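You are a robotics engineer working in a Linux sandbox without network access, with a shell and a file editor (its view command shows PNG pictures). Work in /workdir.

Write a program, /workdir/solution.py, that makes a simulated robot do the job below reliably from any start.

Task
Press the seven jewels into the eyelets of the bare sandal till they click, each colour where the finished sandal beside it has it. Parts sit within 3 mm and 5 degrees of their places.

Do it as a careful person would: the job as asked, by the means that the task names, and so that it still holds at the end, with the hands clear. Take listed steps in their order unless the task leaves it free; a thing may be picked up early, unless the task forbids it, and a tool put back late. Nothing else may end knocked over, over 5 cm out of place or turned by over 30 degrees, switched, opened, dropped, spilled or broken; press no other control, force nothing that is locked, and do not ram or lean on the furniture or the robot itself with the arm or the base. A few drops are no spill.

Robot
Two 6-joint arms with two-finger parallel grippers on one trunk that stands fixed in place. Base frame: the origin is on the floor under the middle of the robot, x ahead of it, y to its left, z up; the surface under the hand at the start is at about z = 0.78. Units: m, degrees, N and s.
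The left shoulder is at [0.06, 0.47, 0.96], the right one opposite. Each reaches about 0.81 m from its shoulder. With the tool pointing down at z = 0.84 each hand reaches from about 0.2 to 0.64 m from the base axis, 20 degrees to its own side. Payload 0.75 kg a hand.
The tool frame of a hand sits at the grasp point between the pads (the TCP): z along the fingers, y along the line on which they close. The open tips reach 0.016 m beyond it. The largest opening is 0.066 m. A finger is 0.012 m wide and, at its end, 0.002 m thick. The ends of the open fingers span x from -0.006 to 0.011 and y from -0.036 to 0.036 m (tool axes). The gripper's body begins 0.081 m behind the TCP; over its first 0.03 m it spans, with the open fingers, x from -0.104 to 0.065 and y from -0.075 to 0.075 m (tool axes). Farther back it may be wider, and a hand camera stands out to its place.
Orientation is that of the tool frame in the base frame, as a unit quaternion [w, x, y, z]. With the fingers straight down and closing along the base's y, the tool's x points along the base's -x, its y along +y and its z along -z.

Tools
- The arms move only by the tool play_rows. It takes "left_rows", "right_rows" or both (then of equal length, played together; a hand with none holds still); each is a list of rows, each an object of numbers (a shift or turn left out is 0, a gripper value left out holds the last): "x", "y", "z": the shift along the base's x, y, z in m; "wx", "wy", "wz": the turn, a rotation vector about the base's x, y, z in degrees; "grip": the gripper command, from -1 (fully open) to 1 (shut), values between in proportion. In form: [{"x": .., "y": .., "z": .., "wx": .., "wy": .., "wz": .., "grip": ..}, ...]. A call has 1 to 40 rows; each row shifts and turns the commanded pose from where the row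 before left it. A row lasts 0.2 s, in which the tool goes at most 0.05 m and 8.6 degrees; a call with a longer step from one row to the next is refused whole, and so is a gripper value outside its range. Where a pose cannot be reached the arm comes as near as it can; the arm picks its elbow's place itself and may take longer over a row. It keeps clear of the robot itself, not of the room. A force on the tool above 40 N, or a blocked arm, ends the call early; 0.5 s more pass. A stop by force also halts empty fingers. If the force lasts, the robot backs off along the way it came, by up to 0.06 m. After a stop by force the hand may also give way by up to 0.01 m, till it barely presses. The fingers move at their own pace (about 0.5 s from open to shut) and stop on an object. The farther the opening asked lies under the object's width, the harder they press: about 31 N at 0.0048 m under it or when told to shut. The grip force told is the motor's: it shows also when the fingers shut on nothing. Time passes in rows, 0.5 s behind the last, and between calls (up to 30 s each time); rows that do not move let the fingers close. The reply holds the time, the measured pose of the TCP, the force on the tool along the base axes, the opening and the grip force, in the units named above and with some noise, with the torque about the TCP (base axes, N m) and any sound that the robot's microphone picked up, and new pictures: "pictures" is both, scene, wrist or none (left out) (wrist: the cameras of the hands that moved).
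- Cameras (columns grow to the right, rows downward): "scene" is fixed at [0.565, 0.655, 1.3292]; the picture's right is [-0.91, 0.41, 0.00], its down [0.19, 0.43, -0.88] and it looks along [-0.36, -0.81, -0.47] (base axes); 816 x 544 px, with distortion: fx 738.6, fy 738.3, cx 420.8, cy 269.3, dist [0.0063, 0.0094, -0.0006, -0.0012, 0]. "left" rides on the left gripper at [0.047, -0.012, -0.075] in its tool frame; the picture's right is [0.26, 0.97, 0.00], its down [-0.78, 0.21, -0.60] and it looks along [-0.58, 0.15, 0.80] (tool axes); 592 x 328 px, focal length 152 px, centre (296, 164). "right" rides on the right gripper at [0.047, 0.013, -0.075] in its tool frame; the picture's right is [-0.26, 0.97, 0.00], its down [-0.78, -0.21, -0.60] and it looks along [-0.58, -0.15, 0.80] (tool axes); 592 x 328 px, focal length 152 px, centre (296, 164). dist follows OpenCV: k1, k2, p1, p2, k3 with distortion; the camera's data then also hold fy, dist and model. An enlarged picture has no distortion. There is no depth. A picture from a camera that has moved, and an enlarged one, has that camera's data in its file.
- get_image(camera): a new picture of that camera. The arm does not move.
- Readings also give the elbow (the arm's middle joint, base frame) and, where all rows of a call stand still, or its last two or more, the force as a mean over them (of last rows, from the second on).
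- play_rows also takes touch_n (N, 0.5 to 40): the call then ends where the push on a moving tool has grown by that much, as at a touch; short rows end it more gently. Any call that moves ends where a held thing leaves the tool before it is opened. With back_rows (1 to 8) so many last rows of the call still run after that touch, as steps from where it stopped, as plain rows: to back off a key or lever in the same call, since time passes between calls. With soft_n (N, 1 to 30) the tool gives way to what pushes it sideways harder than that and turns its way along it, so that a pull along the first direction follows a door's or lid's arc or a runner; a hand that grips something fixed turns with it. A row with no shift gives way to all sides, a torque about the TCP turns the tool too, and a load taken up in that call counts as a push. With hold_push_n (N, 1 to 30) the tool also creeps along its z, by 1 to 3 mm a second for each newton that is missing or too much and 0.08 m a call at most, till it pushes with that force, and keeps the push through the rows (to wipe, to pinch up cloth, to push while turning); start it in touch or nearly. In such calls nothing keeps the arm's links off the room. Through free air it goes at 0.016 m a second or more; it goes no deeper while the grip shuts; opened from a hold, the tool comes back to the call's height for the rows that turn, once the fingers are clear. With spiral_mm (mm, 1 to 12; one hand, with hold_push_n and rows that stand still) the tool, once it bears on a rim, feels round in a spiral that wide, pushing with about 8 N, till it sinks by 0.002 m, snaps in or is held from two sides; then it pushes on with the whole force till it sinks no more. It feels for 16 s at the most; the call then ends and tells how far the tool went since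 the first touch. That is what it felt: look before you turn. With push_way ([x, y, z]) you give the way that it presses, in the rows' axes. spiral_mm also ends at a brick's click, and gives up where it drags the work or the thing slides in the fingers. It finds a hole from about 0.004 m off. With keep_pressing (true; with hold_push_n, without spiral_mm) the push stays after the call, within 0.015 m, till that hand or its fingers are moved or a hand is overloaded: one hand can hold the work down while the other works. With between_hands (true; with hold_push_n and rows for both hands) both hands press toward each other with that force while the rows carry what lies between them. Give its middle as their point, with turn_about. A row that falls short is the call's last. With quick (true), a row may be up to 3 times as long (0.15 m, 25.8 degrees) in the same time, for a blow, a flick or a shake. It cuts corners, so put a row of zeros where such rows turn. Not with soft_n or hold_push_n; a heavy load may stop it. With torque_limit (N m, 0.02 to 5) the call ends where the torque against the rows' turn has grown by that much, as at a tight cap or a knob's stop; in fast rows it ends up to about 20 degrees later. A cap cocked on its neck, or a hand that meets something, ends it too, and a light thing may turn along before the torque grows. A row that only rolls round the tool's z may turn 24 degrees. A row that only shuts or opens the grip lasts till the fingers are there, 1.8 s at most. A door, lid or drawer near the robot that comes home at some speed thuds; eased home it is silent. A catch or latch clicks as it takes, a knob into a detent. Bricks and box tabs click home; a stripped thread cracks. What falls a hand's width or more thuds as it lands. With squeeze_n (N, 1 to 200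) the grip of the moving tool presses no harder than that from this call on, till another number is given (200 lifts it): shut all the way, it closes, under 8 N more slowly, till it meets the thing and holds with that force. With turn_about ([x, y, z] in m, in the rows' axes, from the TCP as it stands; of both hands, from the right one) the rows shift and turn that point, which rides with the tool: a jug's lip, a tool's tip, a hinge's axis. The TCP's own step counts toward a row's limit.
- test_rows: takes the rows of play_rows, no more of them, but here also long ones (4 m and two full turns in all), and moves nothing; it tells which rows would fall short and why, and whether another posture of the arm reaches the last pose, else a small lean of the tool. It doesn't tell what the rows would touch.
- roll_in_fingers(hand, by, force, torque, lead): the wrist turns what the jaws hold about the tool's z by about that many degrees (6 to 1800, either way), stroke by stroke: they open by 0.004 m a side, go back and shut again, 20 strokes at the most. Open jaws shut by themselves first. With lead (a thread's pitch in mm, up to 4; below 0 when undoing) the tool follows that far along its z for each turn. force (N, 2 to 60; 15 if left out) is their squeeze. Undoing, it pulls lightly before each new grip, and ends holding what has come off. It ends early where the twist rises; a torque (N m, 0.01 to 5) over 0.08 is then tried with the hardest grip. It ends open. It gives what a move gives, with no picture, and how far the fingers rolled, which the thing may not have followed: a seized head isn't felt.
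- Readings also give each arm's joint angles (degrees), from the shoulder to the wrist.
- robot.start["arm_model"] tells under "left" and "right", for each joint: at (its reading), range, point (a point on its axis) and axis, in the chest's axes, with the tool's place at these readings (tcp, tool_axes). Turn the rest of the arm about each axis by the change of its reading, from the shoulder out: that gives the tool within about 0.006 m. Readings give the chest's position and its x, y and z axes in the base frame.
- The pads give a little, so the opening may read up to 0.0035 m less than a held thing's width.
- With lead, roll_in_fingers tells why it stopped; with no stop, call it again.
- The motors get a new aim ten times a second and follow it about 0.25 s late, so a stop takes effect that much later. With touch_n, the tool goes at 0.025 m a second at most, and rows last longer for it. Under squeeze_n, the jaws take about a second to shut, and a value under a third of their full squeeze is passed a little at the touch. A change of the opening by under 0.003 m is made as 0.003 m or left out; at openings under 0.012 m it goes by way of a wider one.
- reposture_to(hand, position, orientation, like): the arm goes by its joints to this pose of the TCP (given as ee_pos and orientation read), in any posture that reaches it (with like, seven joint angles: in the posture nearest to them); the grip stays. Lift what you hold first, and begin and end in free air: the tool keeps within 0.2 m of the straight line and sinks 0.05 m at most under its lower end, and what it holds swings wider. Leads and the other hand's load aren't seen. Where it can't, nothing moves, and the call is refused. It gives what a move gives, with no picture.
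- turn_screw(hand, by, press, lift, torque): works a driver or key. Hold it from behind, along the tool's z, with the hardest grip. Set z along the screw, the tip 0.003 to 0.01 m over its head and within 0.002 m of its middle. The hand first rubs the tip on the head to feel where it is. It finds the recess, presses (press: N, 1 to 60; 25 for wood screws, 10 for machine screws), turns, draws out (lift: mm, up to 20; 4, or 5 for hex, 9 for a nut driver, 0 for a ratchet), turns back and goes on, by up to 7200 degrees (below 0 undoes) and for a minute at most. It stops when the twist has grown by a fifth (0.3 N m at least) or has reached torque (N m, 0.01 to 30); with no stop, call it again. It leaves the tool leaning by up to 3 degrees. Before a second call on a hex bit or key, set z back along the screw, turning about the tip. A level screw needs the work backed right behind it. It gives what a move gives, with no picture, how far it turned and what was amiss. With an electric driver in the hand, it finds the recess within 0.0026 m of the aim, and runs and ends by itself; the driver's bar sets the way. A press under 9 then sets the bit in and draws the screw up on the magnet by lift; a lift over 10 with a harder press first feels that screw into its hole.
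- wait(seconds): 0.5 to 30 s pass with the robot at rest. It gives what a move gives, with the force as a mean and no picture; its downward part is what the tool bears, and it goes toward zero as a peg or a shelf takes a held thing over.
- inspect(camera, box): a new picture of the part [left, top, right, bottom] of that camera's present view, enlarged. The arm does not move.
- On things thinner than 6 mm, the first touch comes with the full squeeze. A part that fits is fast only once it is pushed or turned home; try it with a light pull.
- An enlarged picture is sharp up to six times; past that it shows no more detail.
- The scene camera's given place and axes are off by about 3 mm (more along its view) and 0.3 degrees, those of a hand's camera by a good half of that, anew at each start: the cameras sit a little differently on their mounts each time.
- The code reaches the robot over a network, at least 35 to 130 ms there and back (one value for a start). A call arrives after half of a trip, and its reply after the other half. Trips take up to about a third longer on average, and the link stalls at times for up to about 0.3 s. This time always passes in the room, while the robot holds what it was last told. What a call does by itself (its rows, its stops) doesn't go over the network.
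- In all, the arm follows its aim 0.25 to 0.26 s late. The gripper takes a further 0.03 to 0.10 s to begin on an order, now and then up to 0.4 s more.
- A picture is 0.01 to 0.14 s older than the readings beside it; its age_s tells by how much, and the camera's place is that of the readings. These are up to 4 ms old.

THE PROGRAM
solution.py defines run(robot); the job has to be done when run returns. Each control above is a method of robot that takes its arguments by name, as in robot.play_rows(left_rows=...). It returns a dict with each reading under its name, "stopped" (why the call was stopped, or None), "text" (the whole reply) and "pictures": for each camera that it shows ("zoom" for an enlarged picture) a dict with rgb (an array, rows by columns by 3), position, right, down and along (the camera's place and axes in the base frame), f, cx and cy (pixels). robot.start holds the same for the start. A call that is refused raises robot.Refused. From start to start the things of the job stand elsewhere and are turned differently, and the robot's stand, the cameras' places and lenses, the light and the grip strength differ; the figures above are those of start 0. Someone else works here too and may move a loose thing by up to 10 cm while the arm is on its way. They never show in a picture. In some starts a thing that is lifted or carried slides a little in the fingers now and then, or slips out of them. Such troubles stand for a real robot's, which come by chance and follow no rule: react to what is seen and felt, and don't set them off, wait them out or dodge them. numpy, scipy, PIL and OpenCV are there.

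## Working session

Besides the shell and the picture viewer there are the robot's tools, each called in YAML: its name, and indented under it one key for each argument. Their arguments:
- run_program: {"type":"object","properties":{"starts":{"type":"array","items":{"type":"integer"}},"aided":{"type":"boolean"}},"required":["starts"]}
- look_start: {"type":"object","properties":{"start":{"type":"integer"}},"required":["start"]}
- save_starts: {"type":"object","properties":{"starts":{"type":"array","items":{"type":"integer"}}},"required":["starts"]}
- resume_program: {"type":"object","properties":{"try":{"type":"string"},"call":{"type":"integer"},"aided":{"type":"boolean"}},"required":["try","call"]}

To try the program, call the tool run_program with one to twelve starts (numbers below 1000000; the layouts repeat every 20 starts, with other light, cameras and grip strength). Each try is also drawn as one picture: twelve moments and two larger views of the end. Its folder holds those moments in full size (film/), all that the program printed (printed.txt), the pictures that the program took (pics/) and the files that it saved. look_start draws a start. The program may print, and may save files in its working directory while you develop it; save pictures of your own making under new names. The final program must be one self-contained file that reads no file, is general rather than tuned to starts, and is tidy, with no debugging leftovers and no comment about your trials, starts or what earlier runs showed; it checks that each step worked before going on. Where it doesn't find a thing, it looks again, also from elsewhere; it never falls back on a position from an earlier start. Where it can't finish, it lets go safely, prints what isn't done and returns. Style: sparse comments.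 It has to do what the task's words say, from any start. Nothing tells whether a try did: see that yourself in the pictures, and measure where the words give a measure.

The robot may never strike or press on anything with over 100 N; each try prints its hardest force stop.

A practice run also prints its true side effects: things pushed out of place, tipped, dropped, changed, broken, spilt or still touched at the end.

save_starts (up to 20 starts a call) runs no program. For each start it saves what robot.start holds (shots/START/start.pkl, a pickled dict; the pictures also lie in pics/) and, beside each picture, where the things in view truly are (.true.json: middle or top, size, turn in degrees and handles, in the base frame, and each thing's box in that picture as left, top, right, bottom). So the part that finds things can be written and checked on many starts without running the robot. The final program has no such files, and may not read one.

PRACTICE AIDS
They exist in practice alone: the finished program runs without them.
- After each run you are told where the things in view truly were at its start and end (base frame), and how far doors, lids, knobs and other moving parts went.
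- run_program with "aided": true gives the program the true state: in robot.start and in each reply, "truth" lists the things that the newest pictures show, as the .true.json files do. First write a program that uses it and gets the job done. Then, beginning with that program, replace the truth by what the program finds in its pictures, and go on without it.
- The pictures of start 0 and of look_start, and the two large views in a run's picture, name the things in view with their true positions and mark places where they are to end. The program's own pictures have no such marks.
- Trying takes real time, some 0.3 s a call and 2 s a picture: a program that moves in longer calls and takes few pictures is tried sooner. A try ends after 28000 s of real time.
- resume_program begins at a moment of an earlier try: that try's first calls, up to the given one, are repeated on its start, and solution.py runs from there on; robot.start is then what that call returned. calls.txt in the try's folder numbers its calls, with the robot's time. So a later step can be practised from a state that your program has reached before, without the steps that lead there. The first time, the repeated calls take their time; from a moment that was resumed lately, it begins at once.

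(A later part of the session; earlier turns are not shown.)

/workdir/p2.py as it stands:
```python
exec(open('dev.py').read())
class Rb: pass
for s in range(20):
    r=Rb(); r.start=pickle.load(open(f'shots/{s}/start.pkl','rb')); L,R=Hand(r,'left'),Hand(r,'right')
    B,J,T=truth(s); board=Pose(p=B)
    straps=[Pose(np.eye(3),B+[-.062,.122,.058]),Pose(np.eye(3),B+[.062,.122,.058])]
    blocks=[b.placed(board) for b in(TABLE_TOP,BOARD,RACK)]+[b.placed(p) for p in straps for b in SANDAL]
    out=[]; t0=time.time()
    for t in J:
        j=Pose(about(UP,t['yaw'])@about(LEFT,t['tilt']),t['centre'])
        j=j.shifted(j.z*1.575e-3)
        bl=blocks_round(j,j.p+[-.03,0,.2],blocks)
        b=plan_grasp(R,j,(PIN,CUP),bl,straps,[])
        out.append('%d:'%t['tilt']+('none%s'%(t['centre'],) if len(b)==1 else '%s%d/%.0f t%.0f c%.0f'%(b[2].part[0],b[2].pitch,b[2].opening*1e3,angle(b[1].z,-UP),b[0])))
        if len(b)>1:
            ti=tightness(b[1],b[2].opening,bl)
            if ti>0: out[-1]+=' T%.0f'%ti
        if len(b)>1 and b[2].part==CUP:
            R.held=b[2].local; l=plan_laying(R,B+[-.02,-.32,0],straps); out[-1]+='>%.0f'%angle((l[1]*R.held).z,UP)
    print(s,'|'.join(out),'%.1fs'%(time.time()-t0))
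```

```bash
cd /workdir && sed -i "s/Hand(r,'left'),Hand(r,'right')/Hand(r,'left',[]),Hand(r,'right',[])/" p2.py && python3 p2.py 2>&1 | tail -22 | cut -c1-200
```

```text
0 90:p102/15 t12 c10|90:p102/11 t12 c41 T24|90:p102/15 t12 c10|90:c90/22 t0 c81>90|90:p109/11 t21 c51|50:c48/24 t2 c73 T1>85|0:c-42/24 t42 c150>75 2.0s
1 0:c-42/24 t42 c150>75|90:p88/15 t2 c28|0:c-42/24 t42 c150>75|0:c-42/24 t42 c150>75|90:p88/11 t2 c33|90:p102/15 t12 c10|0:c-42/24 t42 c150>75 1.4s
2 0:c-42/24 t42 c150>75|90:p95/15 t5 c12|90:p102/15 t12 c10|90:p102/15 t12 c10|90:p95/15 t30 c78|90:p102/15 t23 c45|90:p116/15 t39 c103 1.7s
3 90:c84/22 t6 c89 T4>90|90:p102/15 t12 c10|90:p102/15 t12 c10|0:c-42/24 t42 c150>75|90:p102/15 t12 c10|90:p88/15 t2 c18|0:c-42/24 t42 c150>75 1.4s
4 90:p102/15 t12 c10|90:p102/15 t12 c10|180:p179/15 t1 c47|90:p102/11 t12 c18|90:p109/15 t21 c35|0:c-42/24 t42 c150>75|90:p102/15 t12 c17 1.4s
5 0:c-42/24 t42 c150>75|90:p102/15 t12 c10|90:p102/11 t12 c14|90:c84/22 t6 c88 T2>90|90:p88/15 t10 c35|90:p102/15 t12 c14|0:c-42/24 t42 c150>75 1.6s
6 0:c-42/24 t42 c150>75|90:p102/11 t12 c14|90:p102/15 t12 c10|180:p179/15 t1 c47|180:p179/15 t1 c47|90:p102/15 t12 c10|90:p88/15 t10 c35 1.3s
7 90:p102/15 t12 c10|90:c90/24 t0 c74>90|90:p102/15 t12 c10|90:p102/15 t12 c10|90:c90/24 t0 c70>90|90:p95/11 t21 c54 T3|90:p109/15 t19 c19 1.6s
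8 90:p102/11 t12 c14|144:p144/15 t0 c25|90:p102/15 t12 c10|90:p95/15 t5 c12|90:p102/15 t12 c10|90:p102/15 t12 c10|90:p102/11 t16 c39 T7 1.5s
9 90:p102/15 t12 c10|90:p102/15 t12 c10|90:p102/15 t12 c10|90:c90/24 t0 c70>90|90:p102/15 t12 c10|0:c-42/24 t42 c150>75|0:c-42/24 t42 c150>75 1.3s
10 90:p102/15 t12 c11|122:c120/24 t2 c74 T2>95|90:p102/15 t12 c10|0:c-42/24 t42 c150>75|144:p109/15 t38 c51|90:c90/24 t0 c70>90|90:c96/24 t6 c77>90 2.0s
11 90:p102/15 t12 c10|180:p179/15 t1 c47|90:p102/15 t12 c10|90:p102/15 t12 c10|90:c90/24 t20 c113>90|0:c-42/24 t42 c150>75|90:c72/22 t27 c189 T31>90 1.9s
12 90:p102/15 t12 c10|90:p102/11 t16 c36 T4|90:p102/15 t12 c10|90:p102/15 t12 c10|90:p102/15 t16 c33|90:p102/11 t12 c50 T27|0:c-42/24 t42 c150>75 1.5s
13 90:p102/15 t12 c10|90:p102/15 t12 c10|90:p102/11 t12 c25 T7|90:c90/24 t0 c70>90|90:p95/15 t5 c12|180:p179/15 t1 c47|0:c-42/24 t42 c150>75 1.6s
14 90:p102/15 t12 c10|0:c-42/24 t42 c150>75|0:c-42/24 t42 c150>75|90:p102/15 t16 c24|90:c90/24 t0 c70>90|0:c-42/24 t42 c150>75|0:c-42/24 t42 c150>75 1.5s
15 90:p102/15 t16 c24|90:p102/15 t12 c10|0:c-42/24 t42 c150>75|90:p102/15 t12 c10|90:p102/11 t12 c15 T1|90:c90/24 t0 c70>90|180:p179/15 t1 c47 1.5s
16 90:p102/15 t16 c24|180:p179/15 t1 c47|90:p102/15 t16 c24|90:p102/15 t12 c10|90:p102/15 t12 c18|0:c-42/24 t42 c150>75|0:c-42/24 t42 c150>75 1.2s
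17 90:p102/11 t12 c24 T6|90:p102/11 t12 c14|90:c90/24 t0 c73 T3>90|90:c84/22 t6 c80>90|90:p102/15 t12 c10|90:p88/15 t2 c28|90:c114/24 t24 c89>90 2.1s
18 90:p102/15 t12 c10|90:c84/22 t6 c100 T14>90|90:p102/15 t12 c10|90:p102/15 t12 c10|90:p109/15 t35 c94|90:p102/15 t12 c14|0:c-42/24 t42 c150>75 1.5s
19 90:p102/15 t12 c10|0:c-42/24 t42 c150>75|0:c-42/24 t42 c150>75|90:p102/11 t12 c31 T13|90:p102/15 t12 c10|90:p102/15 t12 c10|0:c-42/24 t42 c150>75 1.4s
```

run_program:
  starts: [0,2,6,8,11,17,3,5,9,12,15,16]

```text
start 0: the program ran to its end; ended at 1120 s after 740 calls; force stops 0; side effects: none; picture: runs/019_start0/film.png
truly, at the start (base frame, m): red jewel middle [0.352, -0.156, 0.788], turned -116.0 degrees; white jewel middle [0.409, -0.002, 0.8], turned 77.0 degrees; white jewel middle [0.447, -0.125, 0.8], turned 158.0 degrees; green jewel middle [0.399, -0.143, 0.788], turned -50.0 degrees; green jewel middle [0.525, -0.057, 0.8], turned 44.0 degrees; blue jewel middle [0.303, -0.055, 0.787], turned -9.0 degrees; blue jewel middle [0.44, -0.043, 0.807], turned -90.0 degrees; bare sandal middle [0.378, 0.17, 0.822], turned 90.0 degrees; sandal board middle [0.44, 0.1, 0.792], turned -90.0 degrees; finished sandal middle [0.502, 0.17, 0.829], turned 90.0 degrees; middle bench drawer middle [0.456, 0.12, 0.662], slid to 0.0 (shut 0.0, open 0.33)
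truly, at the end (base frame, m): red jewel middle [0.382, 0.214, 0.853], turned 133.0 degrees; white jewel middle [0.41, 0.214, 0.853], turned -103.0 degrees; white jewel middle [0.354, 0.215, 0.853], turned -81.0 degrees; green jewel middle [0.367, 0.246, 0.851], turned -46.0 degrees; green jewel middle [0.397, 0.245, 0.851], turned 169.0 degrees; blue jewel middle [0.396, 0.183, 0.856], turned 74.0 degrees; blue jewel middle [0.366, 0.184, 0.856], turned -41.0 degrees; bare sandal middle [0.381, 0.166, 0.822], turned 89.0 degrees; finished sandal middle [0.503, 0.17, 0.829], turned 90.0 degrees; sandal board middle [0.441, 0.1, 0.792], turned -90.0 degrees; right bench drawer middle [0.456, -0.387, 0.662], slid to 0.0 (shut 0.0, open 0.33); olive duster middle [0.656, 0.234, 0.793], its own corners [[0.718, 0.296, 0.781], [0.599, 0.275, 0.782], [0.599, 0.204, 0.782], [0.72, 0.198, 0.782]], 36% lying open; school shoe middle [0.671, 0.375, 0.815], turned 4.0 degrees; middle bench drawer middle [0.456, 0.12, 0.662], slid to 0.0 (shut 0.0, open 0.33); school shoe middle [0.669, 0.485, 0.815], turned 4.0 degrees
truly, parts that move: middle bench drawer slides from 0 (shut) to 330 (open) mm: 0 at the start, 0 to 0 on the way, 0 at the end; left bench drawer slides from 0 (shut) to 330 (open) mm: 0 at the start, 0 to 0 on the way, 0 at the end; right bench drawer slides from 0 (shut) to 330 (open) mm: 0 at the start, 0 to 0 on the way, 0 at the end; left small cupboard door turns from 0 (shut) to 112 (open) degrees: 0 at the start, 0 to 0 on the way, 0 at the end; right small cupboard door turns from 0 (shut) to 112 (open) degrees: 0 at the start, 0 to 0 on the way, 0 at the end
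All seven jewels have clicked in and match the sample.
fails 2 clicked 7 filled 7 cpu 125

start 2: the program ran to its end; ended at 911 s after 623 calls; force stops 0; side effects: none; picture: runs/019_start2/film.png
truly, at the start (base frame, m): red jewel middle [0.45, -0.087, 0.807], turned -90.0 degrees; white jewel middle [0.376, -0.041, 0.8], turned -60.0 degrees; white jewel middle [0.539, -0.188, 0.788], turned -31.0 degrees; green jewel middle [0.434, -0.158, 0.788], turned 87.0 degrees; green jewel middle [0.587, -0.082, 0.8], turned 138.0 degrees; blue jewel middle [0.437, 0.013, 0.8], turned 141.0 degrees; blue jewel middle [0.535, 0.0, 0.8], turned 50.0 degrees; bare sandal middle [0.428, 0.17, 0.822], turned 90.0 degrees; sandal board middle [0.49, 0.1, 0.792], turned -90.0 degrees; finished sandal middle [0.552, 0.17, 0.829], turned 90.0 degrees; right bench drawer middle [0.506, -0.387, 0.662], slid to 0.0 (shut 0.0, open 0.33); middle bench drawer middle [0.506, 0.12, 0.662], slid to 0.0 (shut 0.0, open 0.33)
truly, at the end (base frame, m): red jewel middle [0.432, 0.217, 0.853], turned 48.0 degrees; white jewel middle [0.404, 0.218, 0.853], turned -79.0 degrees; white jewel middle [0.46, 0.216, 0.853], turned 65.0 degrees; green jewel middle [0.418, 0.249, 0.851], turned -81.0 degrees; green jewel middle [0.448, 0.248, 0.851], turned 11.0 degrees; blue jewel middle [0.416, 0.187, 0.856], turned -51.0 degrees; blue jewel middle [0.446, 0.186, 0.856], turned -11.0 degrees; bare sandal middle [0.431, 0.169, 0.822], turned 88.0 degrees; finished sandal middle [0.552, 0.169, 0.829], turned 90.0 degrees; sandal board middle [0.49, 0.099, 0.792], turned -90.0 degrees; right bench drawer middle [0.506, -0.387, 0.662], slid to 0.0 (shut 0.0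, open 0.33); middle bench drawer middle [0.506, 0.12, 0.662], slid to 0.0 (shut 0.0, open 0.33); olive duster middle [0.706, 0.234, 0.793], its own corners [[0.768, 0.296, 0.781], [0.649, 0.275, 0.782], [0.649, 0.205, 0.782], [0.77, 0.199, 0.782]], 36% lying open; school shoe middle [0.721, 0.375, 0.815], turned 4.0 degrees
truly, parts that move: right bench drawer slides from 0 (shut) to 330 (open) mm: 0 at the start, 0 to 0 on the way, 0 at the end; middle bench drawer slides from 0 (shut) to 330 (open) mm: 0 at the start, 0 to 0 on the way, 0 at the end; left bench drawer slides from 0 (shut) to 330 (open) mm: 0 at the start, 0 to 0 on the way, 0 at the end; left small cupboard door turns from 0 (shut) to 112 (open) degrees: 0 at the start, 0 to 0 on the way, 0 at the end; right small cupboard door turns from 0 (shut) to 112 (open) degrees: 0 at the start, 0 to 0 on the way, 0 at the end
All seven jewels have clicked in and match the sample.
fails 3 clicked 7 filled 7 cpu 97

start 6: the program ran to its end; ended at 809 s after 554 calls; force stops 3, the hardest at 44 N; side effects: none; picture: runs/019_start6/film.png
truly, at the start (base frame, m): red jewel middle [0.4, -0.137, 0.807], turned -90.0 degrees; white jewel middle [0.325, -0.081, 0.8], turned 88.0 degrees; white jewel middle [0.453, -0.211, 0.788], turned 177.0 degrees; green jewel middle [0.389, -0.195, 0.79], turned -114.0 degrees; green jewel middle [0.518, -0.165, 0.802], turned 109.0 degrees; blue jewel middle [0.416, -0.043, 0.8], turned 1.0 degrees; blue jewel middle [0.45, -0.041, 0.8], turned 163.0 degrees; bare sandal middle [0.378, 0.12, 0.822], turned 90.0 degrees; sandal board middle [0.44, 0.05, 0.792], turned -90.0 degrees; finished sandal middle [0.502, 0.12, 0.829],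 turned 90.0 degrees; middle bench drawer middle [0.456, 0.07, 0.662], slid to 0.0 (shut 0.0, open 0.33); right bench drawer middle [0.456, -0.437, 0.662], slid to 0.0 (shut 0.0, open 0.33)
truly, at the end (base frame, m): red jewel middle [0.379, 0.052, 0.853], turned -10.0 degrees; white jewel middle [0.403, 0.037, 0.853], turned 13.0 degrees; white jewel middle [0.355, 0.066, 0.853], turned 80.0 degrees; green jewel middle [0.408, 0.07, 0.851], turned 161.0 degrees; green jewel middle [0.382, 0.086, 0.851], turned 29.0 degrees; blue jewel middle [0.375, 0.017, 0.856], turned -107.0 degrees; blue jewel middle [0.35, 0.033, 0.856], turned -137.0 degrees; finished sandal middle [0.508, 0.151, 0.829], turned 71.0 degrees; bare sandal middle [0.354, 0.011, 0.822], turned 59.0 degrees; right bench drawer middle [0.456, -0.437, 0.662], slid to 0.0 (shut 0.0, open 0.33); sandal board middle [0.445, 0.059, 0.792], turned -90.0 degrees; school shoe middle [0.671, 0.325, 0.815], turned 4.0 degrees; school shoe middle [0.669, 0.435, 0.815], turned 4.0 degrees; olive duster middle [0.656, 0.184, 0.793], its own corners [[0.718, 0.246, 0.781], [0.599, 0.225, 0.782], [0.599, 0.155, 0.782], [0.72, 0.149, 0.782]], 36% lying open; left bench drawer middle [0.456, 0.577, 0.662], slid to 0.0 (shut 0.0, open 0.33); middle bench drawer middle [0.456, 0.07, 0.662], slid to 0.0 (shut 0.0, open 0.33)
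truly, parts that move: middle bench drawer slides from 0 (shut) to 330 (open) mm: 0 at the start, 0 to 0 on the way, 0 at the end; right bench drawer slides from 0 (shut) to 330 (open) mm: 0 at the start, 0 to 0 on the way, 0 at the end; left bench drawer slides from 0 (shut) to 330 (open) mm: 0 at the start, 0 to 0 on the way, 0 at the end; left small cupboard door turns from 0 (shut) to 112 (open) degrees: 0 at the start, 0 to 0 on the way, 0 at the end; right small cupboard door turns from 0 (shut) to 112 (open) degrees: 0 at the start, 0 to 0 on the way, 0 at the end
All seven jewels have clicked in and match the sample.
fails 3 clicked 7 filled 7 cpu 82

start 8: the program ran to its end; ended at 1127 s after 775 calls; force stops 1, the hardest at 52 N; side effects: none; picture: runs/019_start8/film.png
truly, at the start (base frame, m): red jewel middle [0.355, -0.292, 0.788], turned 177.0 degrees; white jewel middle [0.332, -0.146, 0.802], turned 111.0 degrees; white jewel middle [0.395, -0.296, 0.788], turned 80.0 degrees; green jewel middle [0.325, -0.297, 0.788], turned 51.0 degrees; green jewel middle [0.427, -0.275, 0.8], turned 117.0 degrees; blue jewel middle [0.361, -0.133, 0.8], turned -2.0 degrees; blue jewel middle [0.409, -0.155, 0.8], turned 36.0 degrees; bare sandal middle [0.328, 0.02, 0.822], turned 90.0 degrees; sandal board middle [0.39, -0.05, 0.792], turned -90.0 degrees; finished sandal middle [0.452, 0.02, 0.829], turned 90.0 degrees; middle bench drawer middle [0.406, -0.03, 0.662], slid to 0.0 (shut 0.0, open 0.33); olive duster middle [0.606, 0.084, 0.793], its own corners [[0.668, 0.146, 0.781], [0.549, 0.125, 0.782], [0.549, 0.054, 0.782], [0.67, 0.048, 0.782]], 36% lying open; right small cupboard door middle [0.774, -0.469,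 1.002], turned to 0.0 degrees (shut 0.0, open 112.0)
truly, at the end (base frame, m): red jewel middle [0.333, 0.064, 0.853], turned 52.0 degrees; white jewel middle [0.305, 0.063, 0.853], turned 70.0 degrees; white jewel middle [0.361, 0.065, 0.853], turned -73.0 degrees; green jewel middle [0.316, 0.094, 0.851], turned -100.0 degrees; green jewel middle [0.346, 0.096, 0.851], turned -63.0 degrees; blue jewel middle [0.35, 0.034, 0.856], turned 145.0 degrees; blue jewel middle [0.32, 0.032, 0.856], turned -131.0 degrees; sandal board middle [0.39, -0.05, 0.792], turned -90.0 degrees; bare sandal middle [0.335, 0.016, 0.822], turned 93.0 degrees; school shoe middle [0.619, 0.335, 0.815], turned 4.0 degrees; finished sandal middle [0.453, 0.02, 0.829], turned 90.0 degrees; left bench drawer middle [0.406, 0.477, 0.662], slid to 0.0 (shut 0.0, open 0.33); school shoe middle [0.621, 0.225, 0.815], turned 4.0 degrees; flat sandal middle [0.624, 0.487, 0.807], turned -12.0 degrees; olive duster middle [0.606, 0.084, 0.793], its own corners [[0.668, 0.146, 0.781], [0.549, 0.125, 0.782], [0.549, 0.054, 0.782], [0.67, 0.048, 0.782]], 36% lying open
truly, parts that move: middle bench drawer slides from 0 (shut) to 330 (open) mm: 0 at the start, 0 to 0 on the way, 0 at the end; right small cupboard door turns from 0 (shut) to 112 (open) degrees: 0 at the start, 0 to 0 on the way, 0 at the end; left bench drawer slides from 0 (shut) to 330 (open) mm: 0 at the start, 0 to 0 on the way, 0 at the end; left small cupboard door turns from 0 (shut) to 112 (open) degrees: 0 at the start, 0 to 0 on the way, 0 at the end
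All seven jewels have clicked in and match the sample.
fails 9 clicked 7 filled 7 cpu 156

start 11: the program ran to its end; ended at 1069 s after 701 calls; force stops 4, the hardest at 40 N; side effects: none; picture: runs/019_start11/film.png
truly, at the start (base frame, m): red jewel middle [0.373, -0.121, 0.788], turned -42.0 degrees; white jewel middle [0.322, 0.013, 0.802], turned 168.0 degrees; white jewel middle [0.42, -0.181, 0.788], turned 91.0 degrees; green jewel middle [0.339, -0.102, 0.788], turned 143.0 degrees; green jewel middle [0.56, -0.097, 0.788], turned -47.0 degrees; blue jewel middle [0.4, 0.007, 0.807], turned -90.0 degrees; blue jewel middle [0.452, 0.039, 0.8], turned 142.0 degrees; bare sandal middle [0.378, 0.22, 0.822], turned 90.0 degrees; sandal board middle [0.44, 0.15, 0.792], turned -90.0 degrees; finished sandal middle [0.502, 0.22, 0.829], turned 90.0 degrees; middle bench drawer middle [0.456, 0.17, 0.662], slid to 0.0 (shut 0.0, open 0.33); olive duster middle [0.656, 0.284, 0.793], its own corners [[0.718, 0.346, 0.781], [0.599, 0.325, 0.782], [0.599, 0.254, 0.782], [0.72, 0.248, 0.782]], 36% lying open; right bench drawer middle [0.456, -0.337, 0.662], slid to 0.0 (shut 0.0, open 0.33)
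truly, at the end (base frame, m): red jewel middle [0.38, 0.264, 0.853], turned -75.0 degrees; white jewel middle [0.352, 0.265, 0.853], turned 73.0 degrees; white jewel middle [0.408, 0.264, 0.853], turned 168.0 degrees; green jewel middle [0.366, 0.296, 0.851], turned -10.0 degrees; green jewel middle [0.396, 0.295, 0.851], turned 156.0 degrees; blue jewel middle [0.395, 0.233, 0.856], turned -10.0 degrees; blue jewel middle [0.365, 0.234, 0.856], turned -135.0 degrees; bare sandal middle [0.379, 0.216, 0.822], turned 89.0 degrees; finished sandal middle [0.502, 0.219, 0.829], turned 90.0 degrees; sandal board middle [0.44, 0.149, 0.792], turned -90.0 degrees; right bench drawer middle [0.456, -0.337, 0.662], slid to 0.0 (shut 0.0, open 0.33); olive duster middle [0.656, 0.284, 0.793], its own corners [[0.718, 0.346, 0.781], [0.599, 0.325, 0.782], [0.599, 0.254, 0.782], [0.72, 0.248, 0.782]], 36% lying open; middle bench drawer middle [0.456, 0.17, 0.662], slid to 0.0 (shut 0.0, open 0.33); school shoe middle [0.671, 0.425, 0.815], turned 4.0 degrees; school shoe middle [0.669, 0.535, 0.815], turned 4.0 degrees
truly, parts that move: middle bench drawer slides from 0 (shut) to 330 (open) mm: 0 at the start, 0 to 0 on the way, 0 at the end; right bench drawer slides from 0 (shut) to 330 (open) mm: 0 at the start, 0 to 0 on the way, 0 at the end; left small cupboard door turns from 0 (shut) to 112 (open) degrees: 0 at the start, 0 to 0 on the way, 0 at the end; right small cupboard door turns from 0 (shut) to 112 (open) degrees: 0 at the start, 0 to 0 on the way, 0 at the end
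All seven jewels have clicked in and match the sample.
fails 5 clicked 7 filled 7 cpu 103

start 17: the program ran to its end; ended at 2275 s after 1273 calls; force stops 1, the hardest at 40 N; side effects: js jewel1 on the floor; picture: runs/019_start17/film.png
truly, at the start (base frame, m): red jewel middle [0.4, -0.143, 0.788], turned -10.0 degrees; white jewel middle [0.381, -0.118, 0.8], turned 169.0 degrees; white jewel middle [0.439, -0.146, 0.788], turned -43.0 degrees; green jewel middle [0.328, -0.145, 0.788], turned -144.0 degrees; green jewel middle [0.478, -0.153, 0.788], turned 0.0 degrees; blue jewel middle [0.364, -0.009, 0.8], turned -114.0 degrees; blue jewel middle [0.484, -0.008, 0.8], turned 64.0 degrees; bare sandal middle [0.378, 0.17, 0.822], turned 90.0 degrees; sandal board middle [0.44, 0.1, 0.792], turned -90.0 degrees; finished sandal middle [0.502, 0.17, 0.829], turned 90.0 degrees; middle bench drawer middle [0.456, 0.12, 0.662], slid to 0.0 (shut 0.0, open 0.33); olive duster middle [0.656, 0.234, 0.793], its own corners [[0.718, 0.296, 0.781], [0.599, 0.275, 0.782], [0.599, 0.205, 0.782], [0.72, 0.199, 0.782]], 36% lying open
truly, at the end (base frame, m): red jewel middle [0.381, 0.193, 0.853], turned -55.0 degrees; white jewel middle [0.27, 0.044, 0.01], turned 136.0 degrees; white jewel middle [0.408, 0.198, 0.853], turned -56.0 degrees; green jewel middle [0.328, -0.145, 0.788], turned -144.0 degrees; green jewel middle [0.361, 0.222, 0.851], turned -88.0 degrees; blue jewel middle [0.4, 0.165, 0.856], turned -132.0 degrees; blue jewel middle [0.371, 0.16, 0.856], turned -60.0 degrees; bare sandal middle [0.388, 0.146, 0.822], turned 99.0 degrees; finished sandal middle [0.503, 0.17, 0.829], turned 90.0 degrees; sandal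 board middle [0.441, 0.1, 0.792], turned -90.0 degrees; right bench drawer middle [0.456, -0.387, 0.662], slid to 0.0 (shut 0.0, open 0.33); olive duster middle [0.656, 0.234, 0.793], its own corners [[0.718, 0.296, 0.781], [0.599, 0.275, 0.782], [0.599, 0.205, 0.782], [0.72, 0.199, 0.782]], 36% lying open; school shoe middle [0.671, 0.375, 0.815], turned 4.0 degrees; middle bench drawer middle [0.456, 0.12, 0.662], slid to 0.0 (shut 0.0, open 0.33); school shoe middle [0.669, 0.485, 0.815], turned 4.0 degrees
truly, parts that move: middle bench drawer slides from 0 (shut) to 330 (open) mm: 0 at the start, 0 to 0 on the way, 0 at the end; right bench drawer slides from 0 (shut) to 330 (open) mm: 0 at the start, 0 to 0 on the way, 0 at the end; left small cupboard door turns from 0 (shut) to 112 (open) degrees: 0 at the start, 0 to 0 on the way, 0 at the end; right small cupboard door turns from 0 (shut) to 112 (open) degrees: 0 at the start, 0 to 0 on the way, 0 at the end; left bench drawer slides from 0 (shut) to 330 (open) mm: 0 at the start, 0 to 0 on the way, 0 at the end
Not done: no jewel of the right colour has clicked in at the middle left, the toe right; no more jewels are to be found.
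fails 26 clicked 5 filled 5 cpu 589

start 3: the program ran to its end; ended at 995 s after 666 calls; force stops 2, the hardest at 56 N; side effects: none; picture: runs/019_start3/film.png
truly, at the start (base frame, m): red jewel middle [0.306, -0.288, 0.788], turned -114.0 degrees; white jewel middle [0.29, -0.14, 0.8], turned -38.0 degrees; white jewel middle [0.414, -0.356, 0.788], turned -92.0 degrees; green jewel middle [0.31, -0.237, 0.807], turned -90.0 degrees; green jewel middle [0.385, -0.318, 0.788], turned 101.0 degrees; blue jewel middle [0.357, -0.154, 0.8], turned -71.0 degrees; blue jewel middle [0.39, -0.193, 0.807], turned -90.0 degrees; flat sandal middle [0.624, 0.487, 0.807], turned -12.0 degrees; school shoe middle [0.619, 0.335, 0.815], turned 4.0 degrees; flat sandal middle [0.656, 0.613, 0.807], turned -12.0 degrees; school shoe middle [0.621, 0.225, 0.815], turned 4.0 degrees
truly, at the end (base frame, m): red jewel middle [0.331, 0.064, 0.853], turned -115.0 degrees; white jewel middle [0.303, 0.065, 0.853], turned -126.0 degrees; white jewel middle [0.359, 0.064, 0.853], turned 68.0 degrees; green jewel middle [0.316, 0.095, 0.851], turned 38.0 degrees; green jewel middle [0.346, 0.095, 0.851], turned -81.0 degrees; blue jewel middle [0.345, 0.033, 0.856], turned -131.0 degrees; blue jewel middle [0.315, 0.033, 0.856], turned -123.0 degrees; sandal board middle [0.39, -0.05, 0.792], turned -90.0 degrees; bare sandal middle [0.33, 0.016, 0.822], turned 89.0 degrees; school shoe middle [0.619, 0.335, 0.815], turned 4.0 degrees; finished sandal middle [0.453, 0.02, 0.829], turned 90.0 degrees; school shoe middle [0.621, 0.225, 0.815], turned 4.0 degrees; flat sandal middle [0.624, 0.487, 0.807], turned -12.0 degrees; olive duster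 middle [0.606, 0.084, 0.793], its own corners [[0.668, 0.146, 0.781], [0.549, 0.125, 0.782], [0.549, 0.055, 0.782], [0.67, 0.049, 0.782]], 36% lying open
truly, parts that move: right bench drawer slides from 0 (shut) to 330 (open) mm: 0 at the start, 0 to 0 on the way, 0 at the end; middle bench drawer slides from 0 (shut) to 330 (open) mm: 0 at the start, 0 to 0 on the way, 0 at the end; left small cupboard door turns from 0 (shut) to 112 (open) degrees: 0 at the start, 0 to 0 on the way, 0 at the end; right small cupboard door turns from 0 (shut) to 112 (open) degrees: 0 at the start, 0 to 0 on the way, 0 at the end
All seven jewels have clicked in and match the sample.
fails 3 clicked 7 filled 7 cpu 113

start 5: the program ran to its end; ended at 1092 s after 729 calls; force stops 1, the hardest at 40 N; side effects: none; picture: runs/019_start5/film.png
truly, at the start (base frame, m): red jewel middle [0.35, -0.137, 0.807], turned -90.0 degrees; white jewel middle [0.34, -0.044, 0.8], turned 75.0 degrees; white jewel middle [0.433, -0.194, 0.788], turned -175.0 degrees; green jewel middle [0.276, -0.112, 0.8], turned 133.0 degrees; green jewel middle [0.477, -0.08, 0.8], turned -83.0 degrees; blue jewel middle [0.415, -0.036, 0.8], turned 136.0 degrees; blue jewel middle [0.39, -0.093, 0.807], turned -90.0 degrees; bare sandal middle [0.328, 0.12, 0.822], turned 90.0 degrees; sandal board middle [0.39, 0.05, 0.792], turned -90.0 degrees; finished sandal middle [0.452, 0.12, 0.829], turned 90.0 degrees; left small cupboard door middle [0.774, -0.091, 1.002], turned to 0.0 degrees (shut 0.0, open 112.0); right small cupboard door middle [0.774, -0.369, 1.002], turned to 0.0 degrees (shut 0.0, open 112.0); middle bench drawer middle [0.406, 0.07, 0.662], slid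 to 0.0 (shut 0.0, open 0.33)
truly, at the end (base frame, m): red jewel middle [0.33, 0.166, 0.853], turned 46.0 degrees; white jewel middle [0.302, 0.165, 0.853], turned 172.0 degrees; white jewel middle [0.358, 0.166, 0.853], turned -99.0 degrees; green jewel middle [0.344, 0.197, 0.851], turned -12.0 degrees; green jewel middle [0.314, 0.197, 0.851], turned -135.0 degrees; blue jewel middle [0.315, 0.135, 0.856], turned -45.0 degrees; blue jewel middle [0.345, 0.135, 0.856], turned 53.0 degrees; bare sandal middle [0.33, 0.118, 0.822], turned 90.0 degrees; finished sandal middle [0.452, 0.12, 0.829], turned 90.0 degrees; school shoe middle [0.621, 0.325, 0.815], turned 4.0 degrees; school shoe middle [0.619, 0.435, 0.815], turned 4.0 degrees; sandal board middle [0.39, 0.05, 0.792], turned -90.0 degrees; olive duster middle [0.606, 0.184, 0.793], its own corners [[0.668, 0.246, 0.781], [0.549, 0.225, 0.782], [0.549, 0.155, 0.782], [0.67, 0.149, 0.782]], 36% lying open; left bench drawer middle [0.406, 0.577, 0.662], slid to 0.0 (shut 0.0, open 0.33); middle bench drawer middle [0.406, 0.07, 0.662], slid to 0.0 (shut 0.0, open 0.33); right small cupboard door middle [0.774, -0.369, 1.002], turned to 0.0 degrees (shut 0.0, open 112.0)
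truly, parts that move: left small cupboard door turns from 0 (shut) to 112 (open) degrees: 0 at the start, 0 to 0 on the way, 0 at the end; right small cupboard door turns from 0 (shut) to 112 (open) degrees: 0 at the start, 0 to 0 on the way, 0 at the end; middle bench drawer slides from 0 (shut) to 330 (open) mm: 0 at the start, 0 to 0 on the way, 0 at the end; left bench drawer slides from 0 (shut) to 330 (open) mm: 0 at the start, 0 to 0 on the way, 0 at the end; right bench drawer slides from 0 (shut) to 330 (open) mm: 0 at the start, 0 to 0 on the way, 0 at the end
All seven jewels have clicked in and match the sample.
fails 5 clicked 7 filled 7 cpu 127

start 9: the program ran to its end; ended at 1032 s after 727 calls; force stops 2, the hardest at 40 N; side effects: none; picture: runs/019_start9/film.png
truly, at the start (base frame, m): red jewel middle [0.327, -0.321, 0.788], turned 65.0 degrees; white jewel middle [0.367, -0.149, 0.8], turned 145.0 degrees; white jewel middle [0.44, -0.3, 0.788], turned -178.0 degrees; green jewel middle [0.371, -0.299, 0.788], turned -107.0 degrees; green jewel middle [0.489, -0.26, 0.8], turned 178.0 degrees; blue jewel middle [0.35, -0.237, 0.807], turned -23.0 degrees; blue jewel middle [0.39, -0.193, 0.807], turned -90.0 degrees; bare sandal middle [0.328, 0.02, 0.822], turned 90.0 degrees; sandal board middle [0.39, -0.05, 0.792], turned -90.0 degrees; finished sandal middle [0.452, 0.02, 0.829], turned 90.0 degrees; middle bench drawer middle [0.406, -0.03, 0.662], slid to 0.0 (shut 0.0, open 0.33); olive duster middle [0.606, 0.084, 0.793], its own corners [[0.668, 0.146, 0.781], [0.549, 0.125, 0.782], [0.549, 0.055, 0.782], [0.67, 0.049, 0.782]], 36% lying open; right small cupboard door middle [0.774, -0.469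, 1.002], turned to 0.0 degrees (shut 0.0, open 112.0)
truly, at the end (base frame, m): red jewel middle [0.33, 0.064, 0.853], turned -77.0 degrees; white jewel middle [0.358, 0.064, 0.853], turned -52.0 degrees; white jewel middle [0.302, 0.064, 0.853], turned 171.0 degrees; green jewel middle [0.345, 0.095, 0.851], turned -98.0 degrees; green jewel middle [0.315, 0.095, 0.851], turned -38.0 degrees; blue jewel middle [0.315, 0.033, 0.856], turned -74.0 degrees; blue jewel middle [0.345, 0.033, 0.856], turned -156.0 degrees; sandal board middle [0.39, -0.051, 0.792], turned -90.0 degrees; bare sandal middle [0.33, 0.016, 0.822], turned 90.0 degrees; school shoe middle [0.619, 0.335, 0.815], turned 4.0 degrees; finished sandal middle [0.452, 0.019, 0.829], turned 90.0 degrees; left bench drawer middle [0.406, 0.477, 0.662], slid to 0.0 (shut 0.0, open 0.33); school shoe middle [0.621, 0.225, 0.815], turned 4.0 degrees; flat sandal middle [0.624, 0.487, 0.807], turned -12.0 degrees; olive duster middle [0.606, 0.084, 0.793], its own corners [[0.668, 0.146, 0.781], [0.549, 0.125, 0.782], [0.549, 0.055, 0.782], [0.67, 0.049, 0.782]], 36% lying open
truly, parts that move: middle bench drawer slides from 0 (shut) to 330 (open) mm: 0 at the start, 0 to 0 on the way, 0 at the end; right small cupboard door turns from 0 (shut) to 112 (open) degrees: 0 at the start, 0 to 0 on the way, 0 at the end; left bench drawer slides from 0 (shut) to 330 (open) mm: 0 at the start, 0 to 0 on the way, 0 at the end; left small cupboard door turns from 0 (shut) to 112 (open) degrees: 0 at the start, 0 to 0 on the way, 0 at the end
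All seven jewels have clicked in and match the sample.
fails 4 clicked 7 filled 7 cpu 103

start 12: the program ran to its end; ended at 1018 s after 679 calls; force stops 0; side effects: none; picture: runs/019_start12/film.png
truly, at the start (base frame, m): red jewel middle [0.418, -0.123, 0.8], turned 123.0 degrees; white jewel middle [0.395, -0.003, 0.8], turned 44.0 degrees; white jewel middle [0.457, -0.13, 0.8], turned 154.0 degrees; green jewel middle [0.41, -0.196, 0.788], turned -42.0 degrees; green jewel middle [0.468, -0.009, 0.8], turned -21.0 degrees; blue jewel middle [0.345, -0.002, 0.8], turned 72.0 degrees; blue jewel middle [0.44, -0.043, 0.807], turned -90.0 degrees; bare sandal middle [0.378, 0.17, 0.822], turned 90.0 degrees; sandal board middle [0.44, 0.1, 0.792], turned -90.0 degrees; finished sandal middle [0.502, 0.17, 0.829], turned 90.0 degrees; middle bench drawer middle [0.456, 0.12, 0.662], slid to 0.0 (shut 0.0, open 0.33)
truly, at the end (base frame, m): red jewel middle [0.381, 0.21, 0.853], turned -102.0 degrees; white jewel middle [0.409, 0.21, 0.853], turned -102.0 degrees; white jewel middle [0.353, 0.211, 0.853], turned -102.0 degrees; green jewel middle [0.367, 0.242, 0.851], turned 45.0 degrees; green jewel middle [0.397, 0.241, 0.851], turned 81.0 degrees; blue jewel middle [0.366, 0.18, 0.856], turned -100.0 degrees; blue jewel middle [0.396, 0.179, 0.856], turned -100.0 degrees; bare sandal middle [0.381, 0.162, 0.822], turned 89.0 degrees; finished sandal middle [0.502, 0.167, 0.829], turned 90.0 degrees; sandal board middle [0.439, 0.097, 0.792], turned -90.0 degrees; right bench drawer middle [0.456, -0.387, 0.662], slid to 0.0 (shut 0.0, open 0.33); olive duster middle [0.656, 0.234, 0.793], its own corners [[0.718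, 0.296, 0.781], [0.599, 0.275, 0.782], [0.599, 0.205, 0.782], [0.72, 0.199, 0.782]], 36% lying open; school shoe middle [0.671, 0.375, 0.815], turned 4.0 degrees; middle bench drawer middle [0.456, 0.12, 0.662], slid to 0.0 (shut 0.0, open 0.33); school shoe middle [0.669, 0.485, 0.815], turned 4.0 degrees
truly, parts that move: middle bench drawer slides from 0 (shut) to 330 (open) mm: 0 at the start, 0 to 0 on the way, 0 at the end; right bench drawer slides from 0 (shut) to 330 (open) mm: 0 at the start, 0 to 0 on the way, 0 at the end; left small cupboard door turns from 0 (shut) to 112 (open) degrees: 0 at the start, 0 to 0 on the way, 0 at the end; right small cupboard door turns from 0 (shut) to 112 (open) degrees: 0 at the start, 0 to 0 on the way, 0 at the end; left bench drawer slides from 0 (shut) to 330 (open) mm: 0 at the start, 0 to 0 on the way, 0 at the end
All seven jewels have clicked in and match the sample.
fails 3 clicked 7 filled 7 cpu 104

start 15: the program ran to its end; ended at 819 s after 576 calls; force stops 3, the hardest at 40 N; side effects: none; picture: runs/019_start15/film.png
truly, at the start (base frame, m): red jewel middle [0.276, -0.203, 0.8], turned 51.0 degrees; white jewel middle [0.34, -0.086, 0.8], turned 33.0 degrees; white jewel middle [0.39, -0.187, 0.807], turned -90.0 degrees; green jewel middle [0.336, -0.226, 0.8], turned 110.0 degrees; green jewel middle [0.394, -0.243, 0.788], turned -177.0 degrees; blue jewel middle [0.281, -0.112, 0.8], turned 101.0 degrees; blue jewel middle [0.38, -0.106, 0.802], turned 101.0 degrees; bare sandal middle [0.328, 0.07, 0.822], turned 90.0 degrees; sandal board middle [0.39, 0.0, 0.792], turned -90.0 degrees; finished sandal middle [0.452, 0.07, 0.829], turned 90.0 degrees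; olive duster middle [0.606, 0.134, 0.793], its own corners [[0.668, 0.196, 0.781], [0.549, 0.175, 0.782], [0.549, 0.104, 0.782], [0.67, 0.098, 0.782]], 36% lying open; school shoe middle [0.621, 0.275, 0.815], turned 4.0 degrees; tie of the olive duster middle [0.705, 0.13, 0.782]
truly, at the end (base frame, m): red jewel middle [0.296, 0.135, 0.853], turned -114.0 degrees; white jewel middle [0.268, 0.14, 0.853], turned -83.0 degrees; white jewel middle [0.323, 0.131, 0.853], turned -176.0 degrees; green jewel middle [0.286, 0.168, 0.851], turned -111.0 degrees; green jewel middle [0.316, 0.163, 0.851], turned -91.0 degrees; blue jewel middle [0.276, 0.107, 0.856], turned -119.0 degrees; blue jewel middle [0.305, 0.102, 0.856], turned 90.0 degrees; bare sandal middle [0.288, 0.088, 0.822], turned 80.0 degrees; finished sandal middle [0.409, 0.064, 0.829], turned 80.0 degrees; school shoe middle [0.619, 0.385, 0.815], turned 4.0 degrees; school shoe middle [0.621, 0.275, 0.815], turned 4.0 degrees; sandal board middle [0.336, 0.005, 0.792], turned -100.0 degrees; olive duster middle [0.606, 0.134, 0.793], its own corners [[0.668, 0.196, 0.781], [0.549, 0.175, 0.782], [0.549, 0.104, 0.782], [0.67, 0.098, 0.782]], 36% lying open; flat sandal middle [0.624, 0.537, 0.807], turned -12.0 degrees
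truly, parts that move: left small cupboard door turns from 0 (shut) to 112 (open) degrees: 0 at the start, 0 to 0 on the way, 0 at the end; middle bench drawer slides from 0 (shut) to 330 (open) mm: 0 at the start, 0 to 0 on the way, 0 at the end; right bench drawer slides from 0 (shut) to 330 (open) mm: 0 at the start, 0 to 0 on the way, 0 at the end; right small cupboard door turns from 0 (shut) to 112 (open) degrees: 0 at the start, 0 to 0 on the way, 0 at the end
All seven jewels have clicked in and match the sample.
fails 4 clicked 7 filled 7 cpu 88

start 16: the program ran to its end; ended at 2560 s after 1518 calls; force stops 2, the hardest at 45 N; side effects: none; picture: runs/019_start16/film.png
truly, at the start (base frame, m): red jewel middle [0.373, -0.283, 0.788], turned 26.0 degrees; white jewel middle [0.365, -0.106, 0.802], turned 71.0 degrees; white jewel middle [0.444, -0.273, 0.788], turned 26.0 degrees; green jewel middle [0.329, -0.18, 0.8], turned 32.0 degrees; green jewel middle [0.487, -0.271, 0.788], turned 14.0 degrees; blue jewel middle [0.4, -0.143, 0.807], turned -90.0 degrees; blue jewel middle [0.44, -0.143, 0.807], turned -90.0 degrees; bare sandal middle [0.378, 0.07, 0.822], turned 90.0 degrees; sandal board middle [0.44, 0.0, 0.792], turned -90.0 degrees; finished sandal middle [0.502, 0.07, 0.829], turned 90.0 degrees; middle bench drawer middle [0.456, 0.02, 0.662], slid to 0.0 (shut 0.0, open 0.33); right small cupboard door middle [0.824, -0.419, 1.002], turned to 0.0 degrees (shut 0.0, open 112.0); right bench drawer middle [0.456, -0.487, 0.662], slid to 0.0 (shut 0.0, open 0.33); olive duster middle [0.656, 0.134, 0.793], its own corners [[0.718, 0.196, 0.781], [0.599, 0.175, 0.782], [0.599, 0.105, 0.782], [0.72,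 0.099, 0.782]], 36% lying open
truly, at the end (base frame, m): red jewel middle [0.393, 0.15, 0.853], turned -96.0 degrees; white jewel middle [0.365, 0.156, 0.853], turned -129.0 degrees; white jewel middle [0.42, 0.144, 0.853], turned -105.0 degrees; green jewel middle [0.33, -0.18, 0.8], turned 34.0 degrees; green jewel middle [0.414, 0.177, 0.851], turned -117.0 degrees; blue jewel middle [0.371, 0.123, 0.856], turned 77.0 degrees; blue jewel middle [0.401, 0.117, 0.856], turned 72.0 degrees; bare sandal middle [0.383, 0.103, 0.822], turned 78.0 degrees; finished sandal middle [0.503, 0.068, 0.829], turned 90.0 degrees; right bench drawer middle [0.456, -0.487, 0.662], slid to 0.0 (shut 0.0, open 0.33); sandal board middle [0.441, -0.001, 0.792], turned -90.0 degrees; school shoe middle [0.669, 0.385, 0.815], turned 4.0 degrees; school shoe middle [0.671, 0.275, 0.815], turned 4.0 degrees; left bench drawer middle [0.456, 0.527, 0.662], slid to 0.0 (shut 0.0, open 0.33); olive duster middle [0.656, 0.134, 0.793], its own corners [[0.718, 0.196, 0.781], [0.599, 0.175, 0.782], [0.599, 0.105, 0.782], [0.72, 0.099, 0.782]], 36% lying open
truly, parts that move: middle bench drawer slides from 0 (shut) to 330 (open) mm: 0 at the start, 0 to 0 on the way, 0 at the end; right small cupboard door turns from 0 (shut) to 112 (open) degrees: 0 at the start, 0 to 0 on the way, 0 at the end; right bench drawer slides from 0 (shut) to 330 (open) mm: 0 at the start, 0 to 0 on the way, 0 at the end; left bench drawer slides from 0 (shut) to 330 (open) mm: 0 at the start, 0 to 0 on the way, 0 at the end; left small cupboard door turns from 0 (shut) to 112 (open) degrees: 0 at the start, 0 to 0 on the way, 0 at the end
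Not done: no jewel of the right colour has clicked in at the toe left; no more jewels are to be found.
fails 21 clicked 6 filled 6 cpu 483
```

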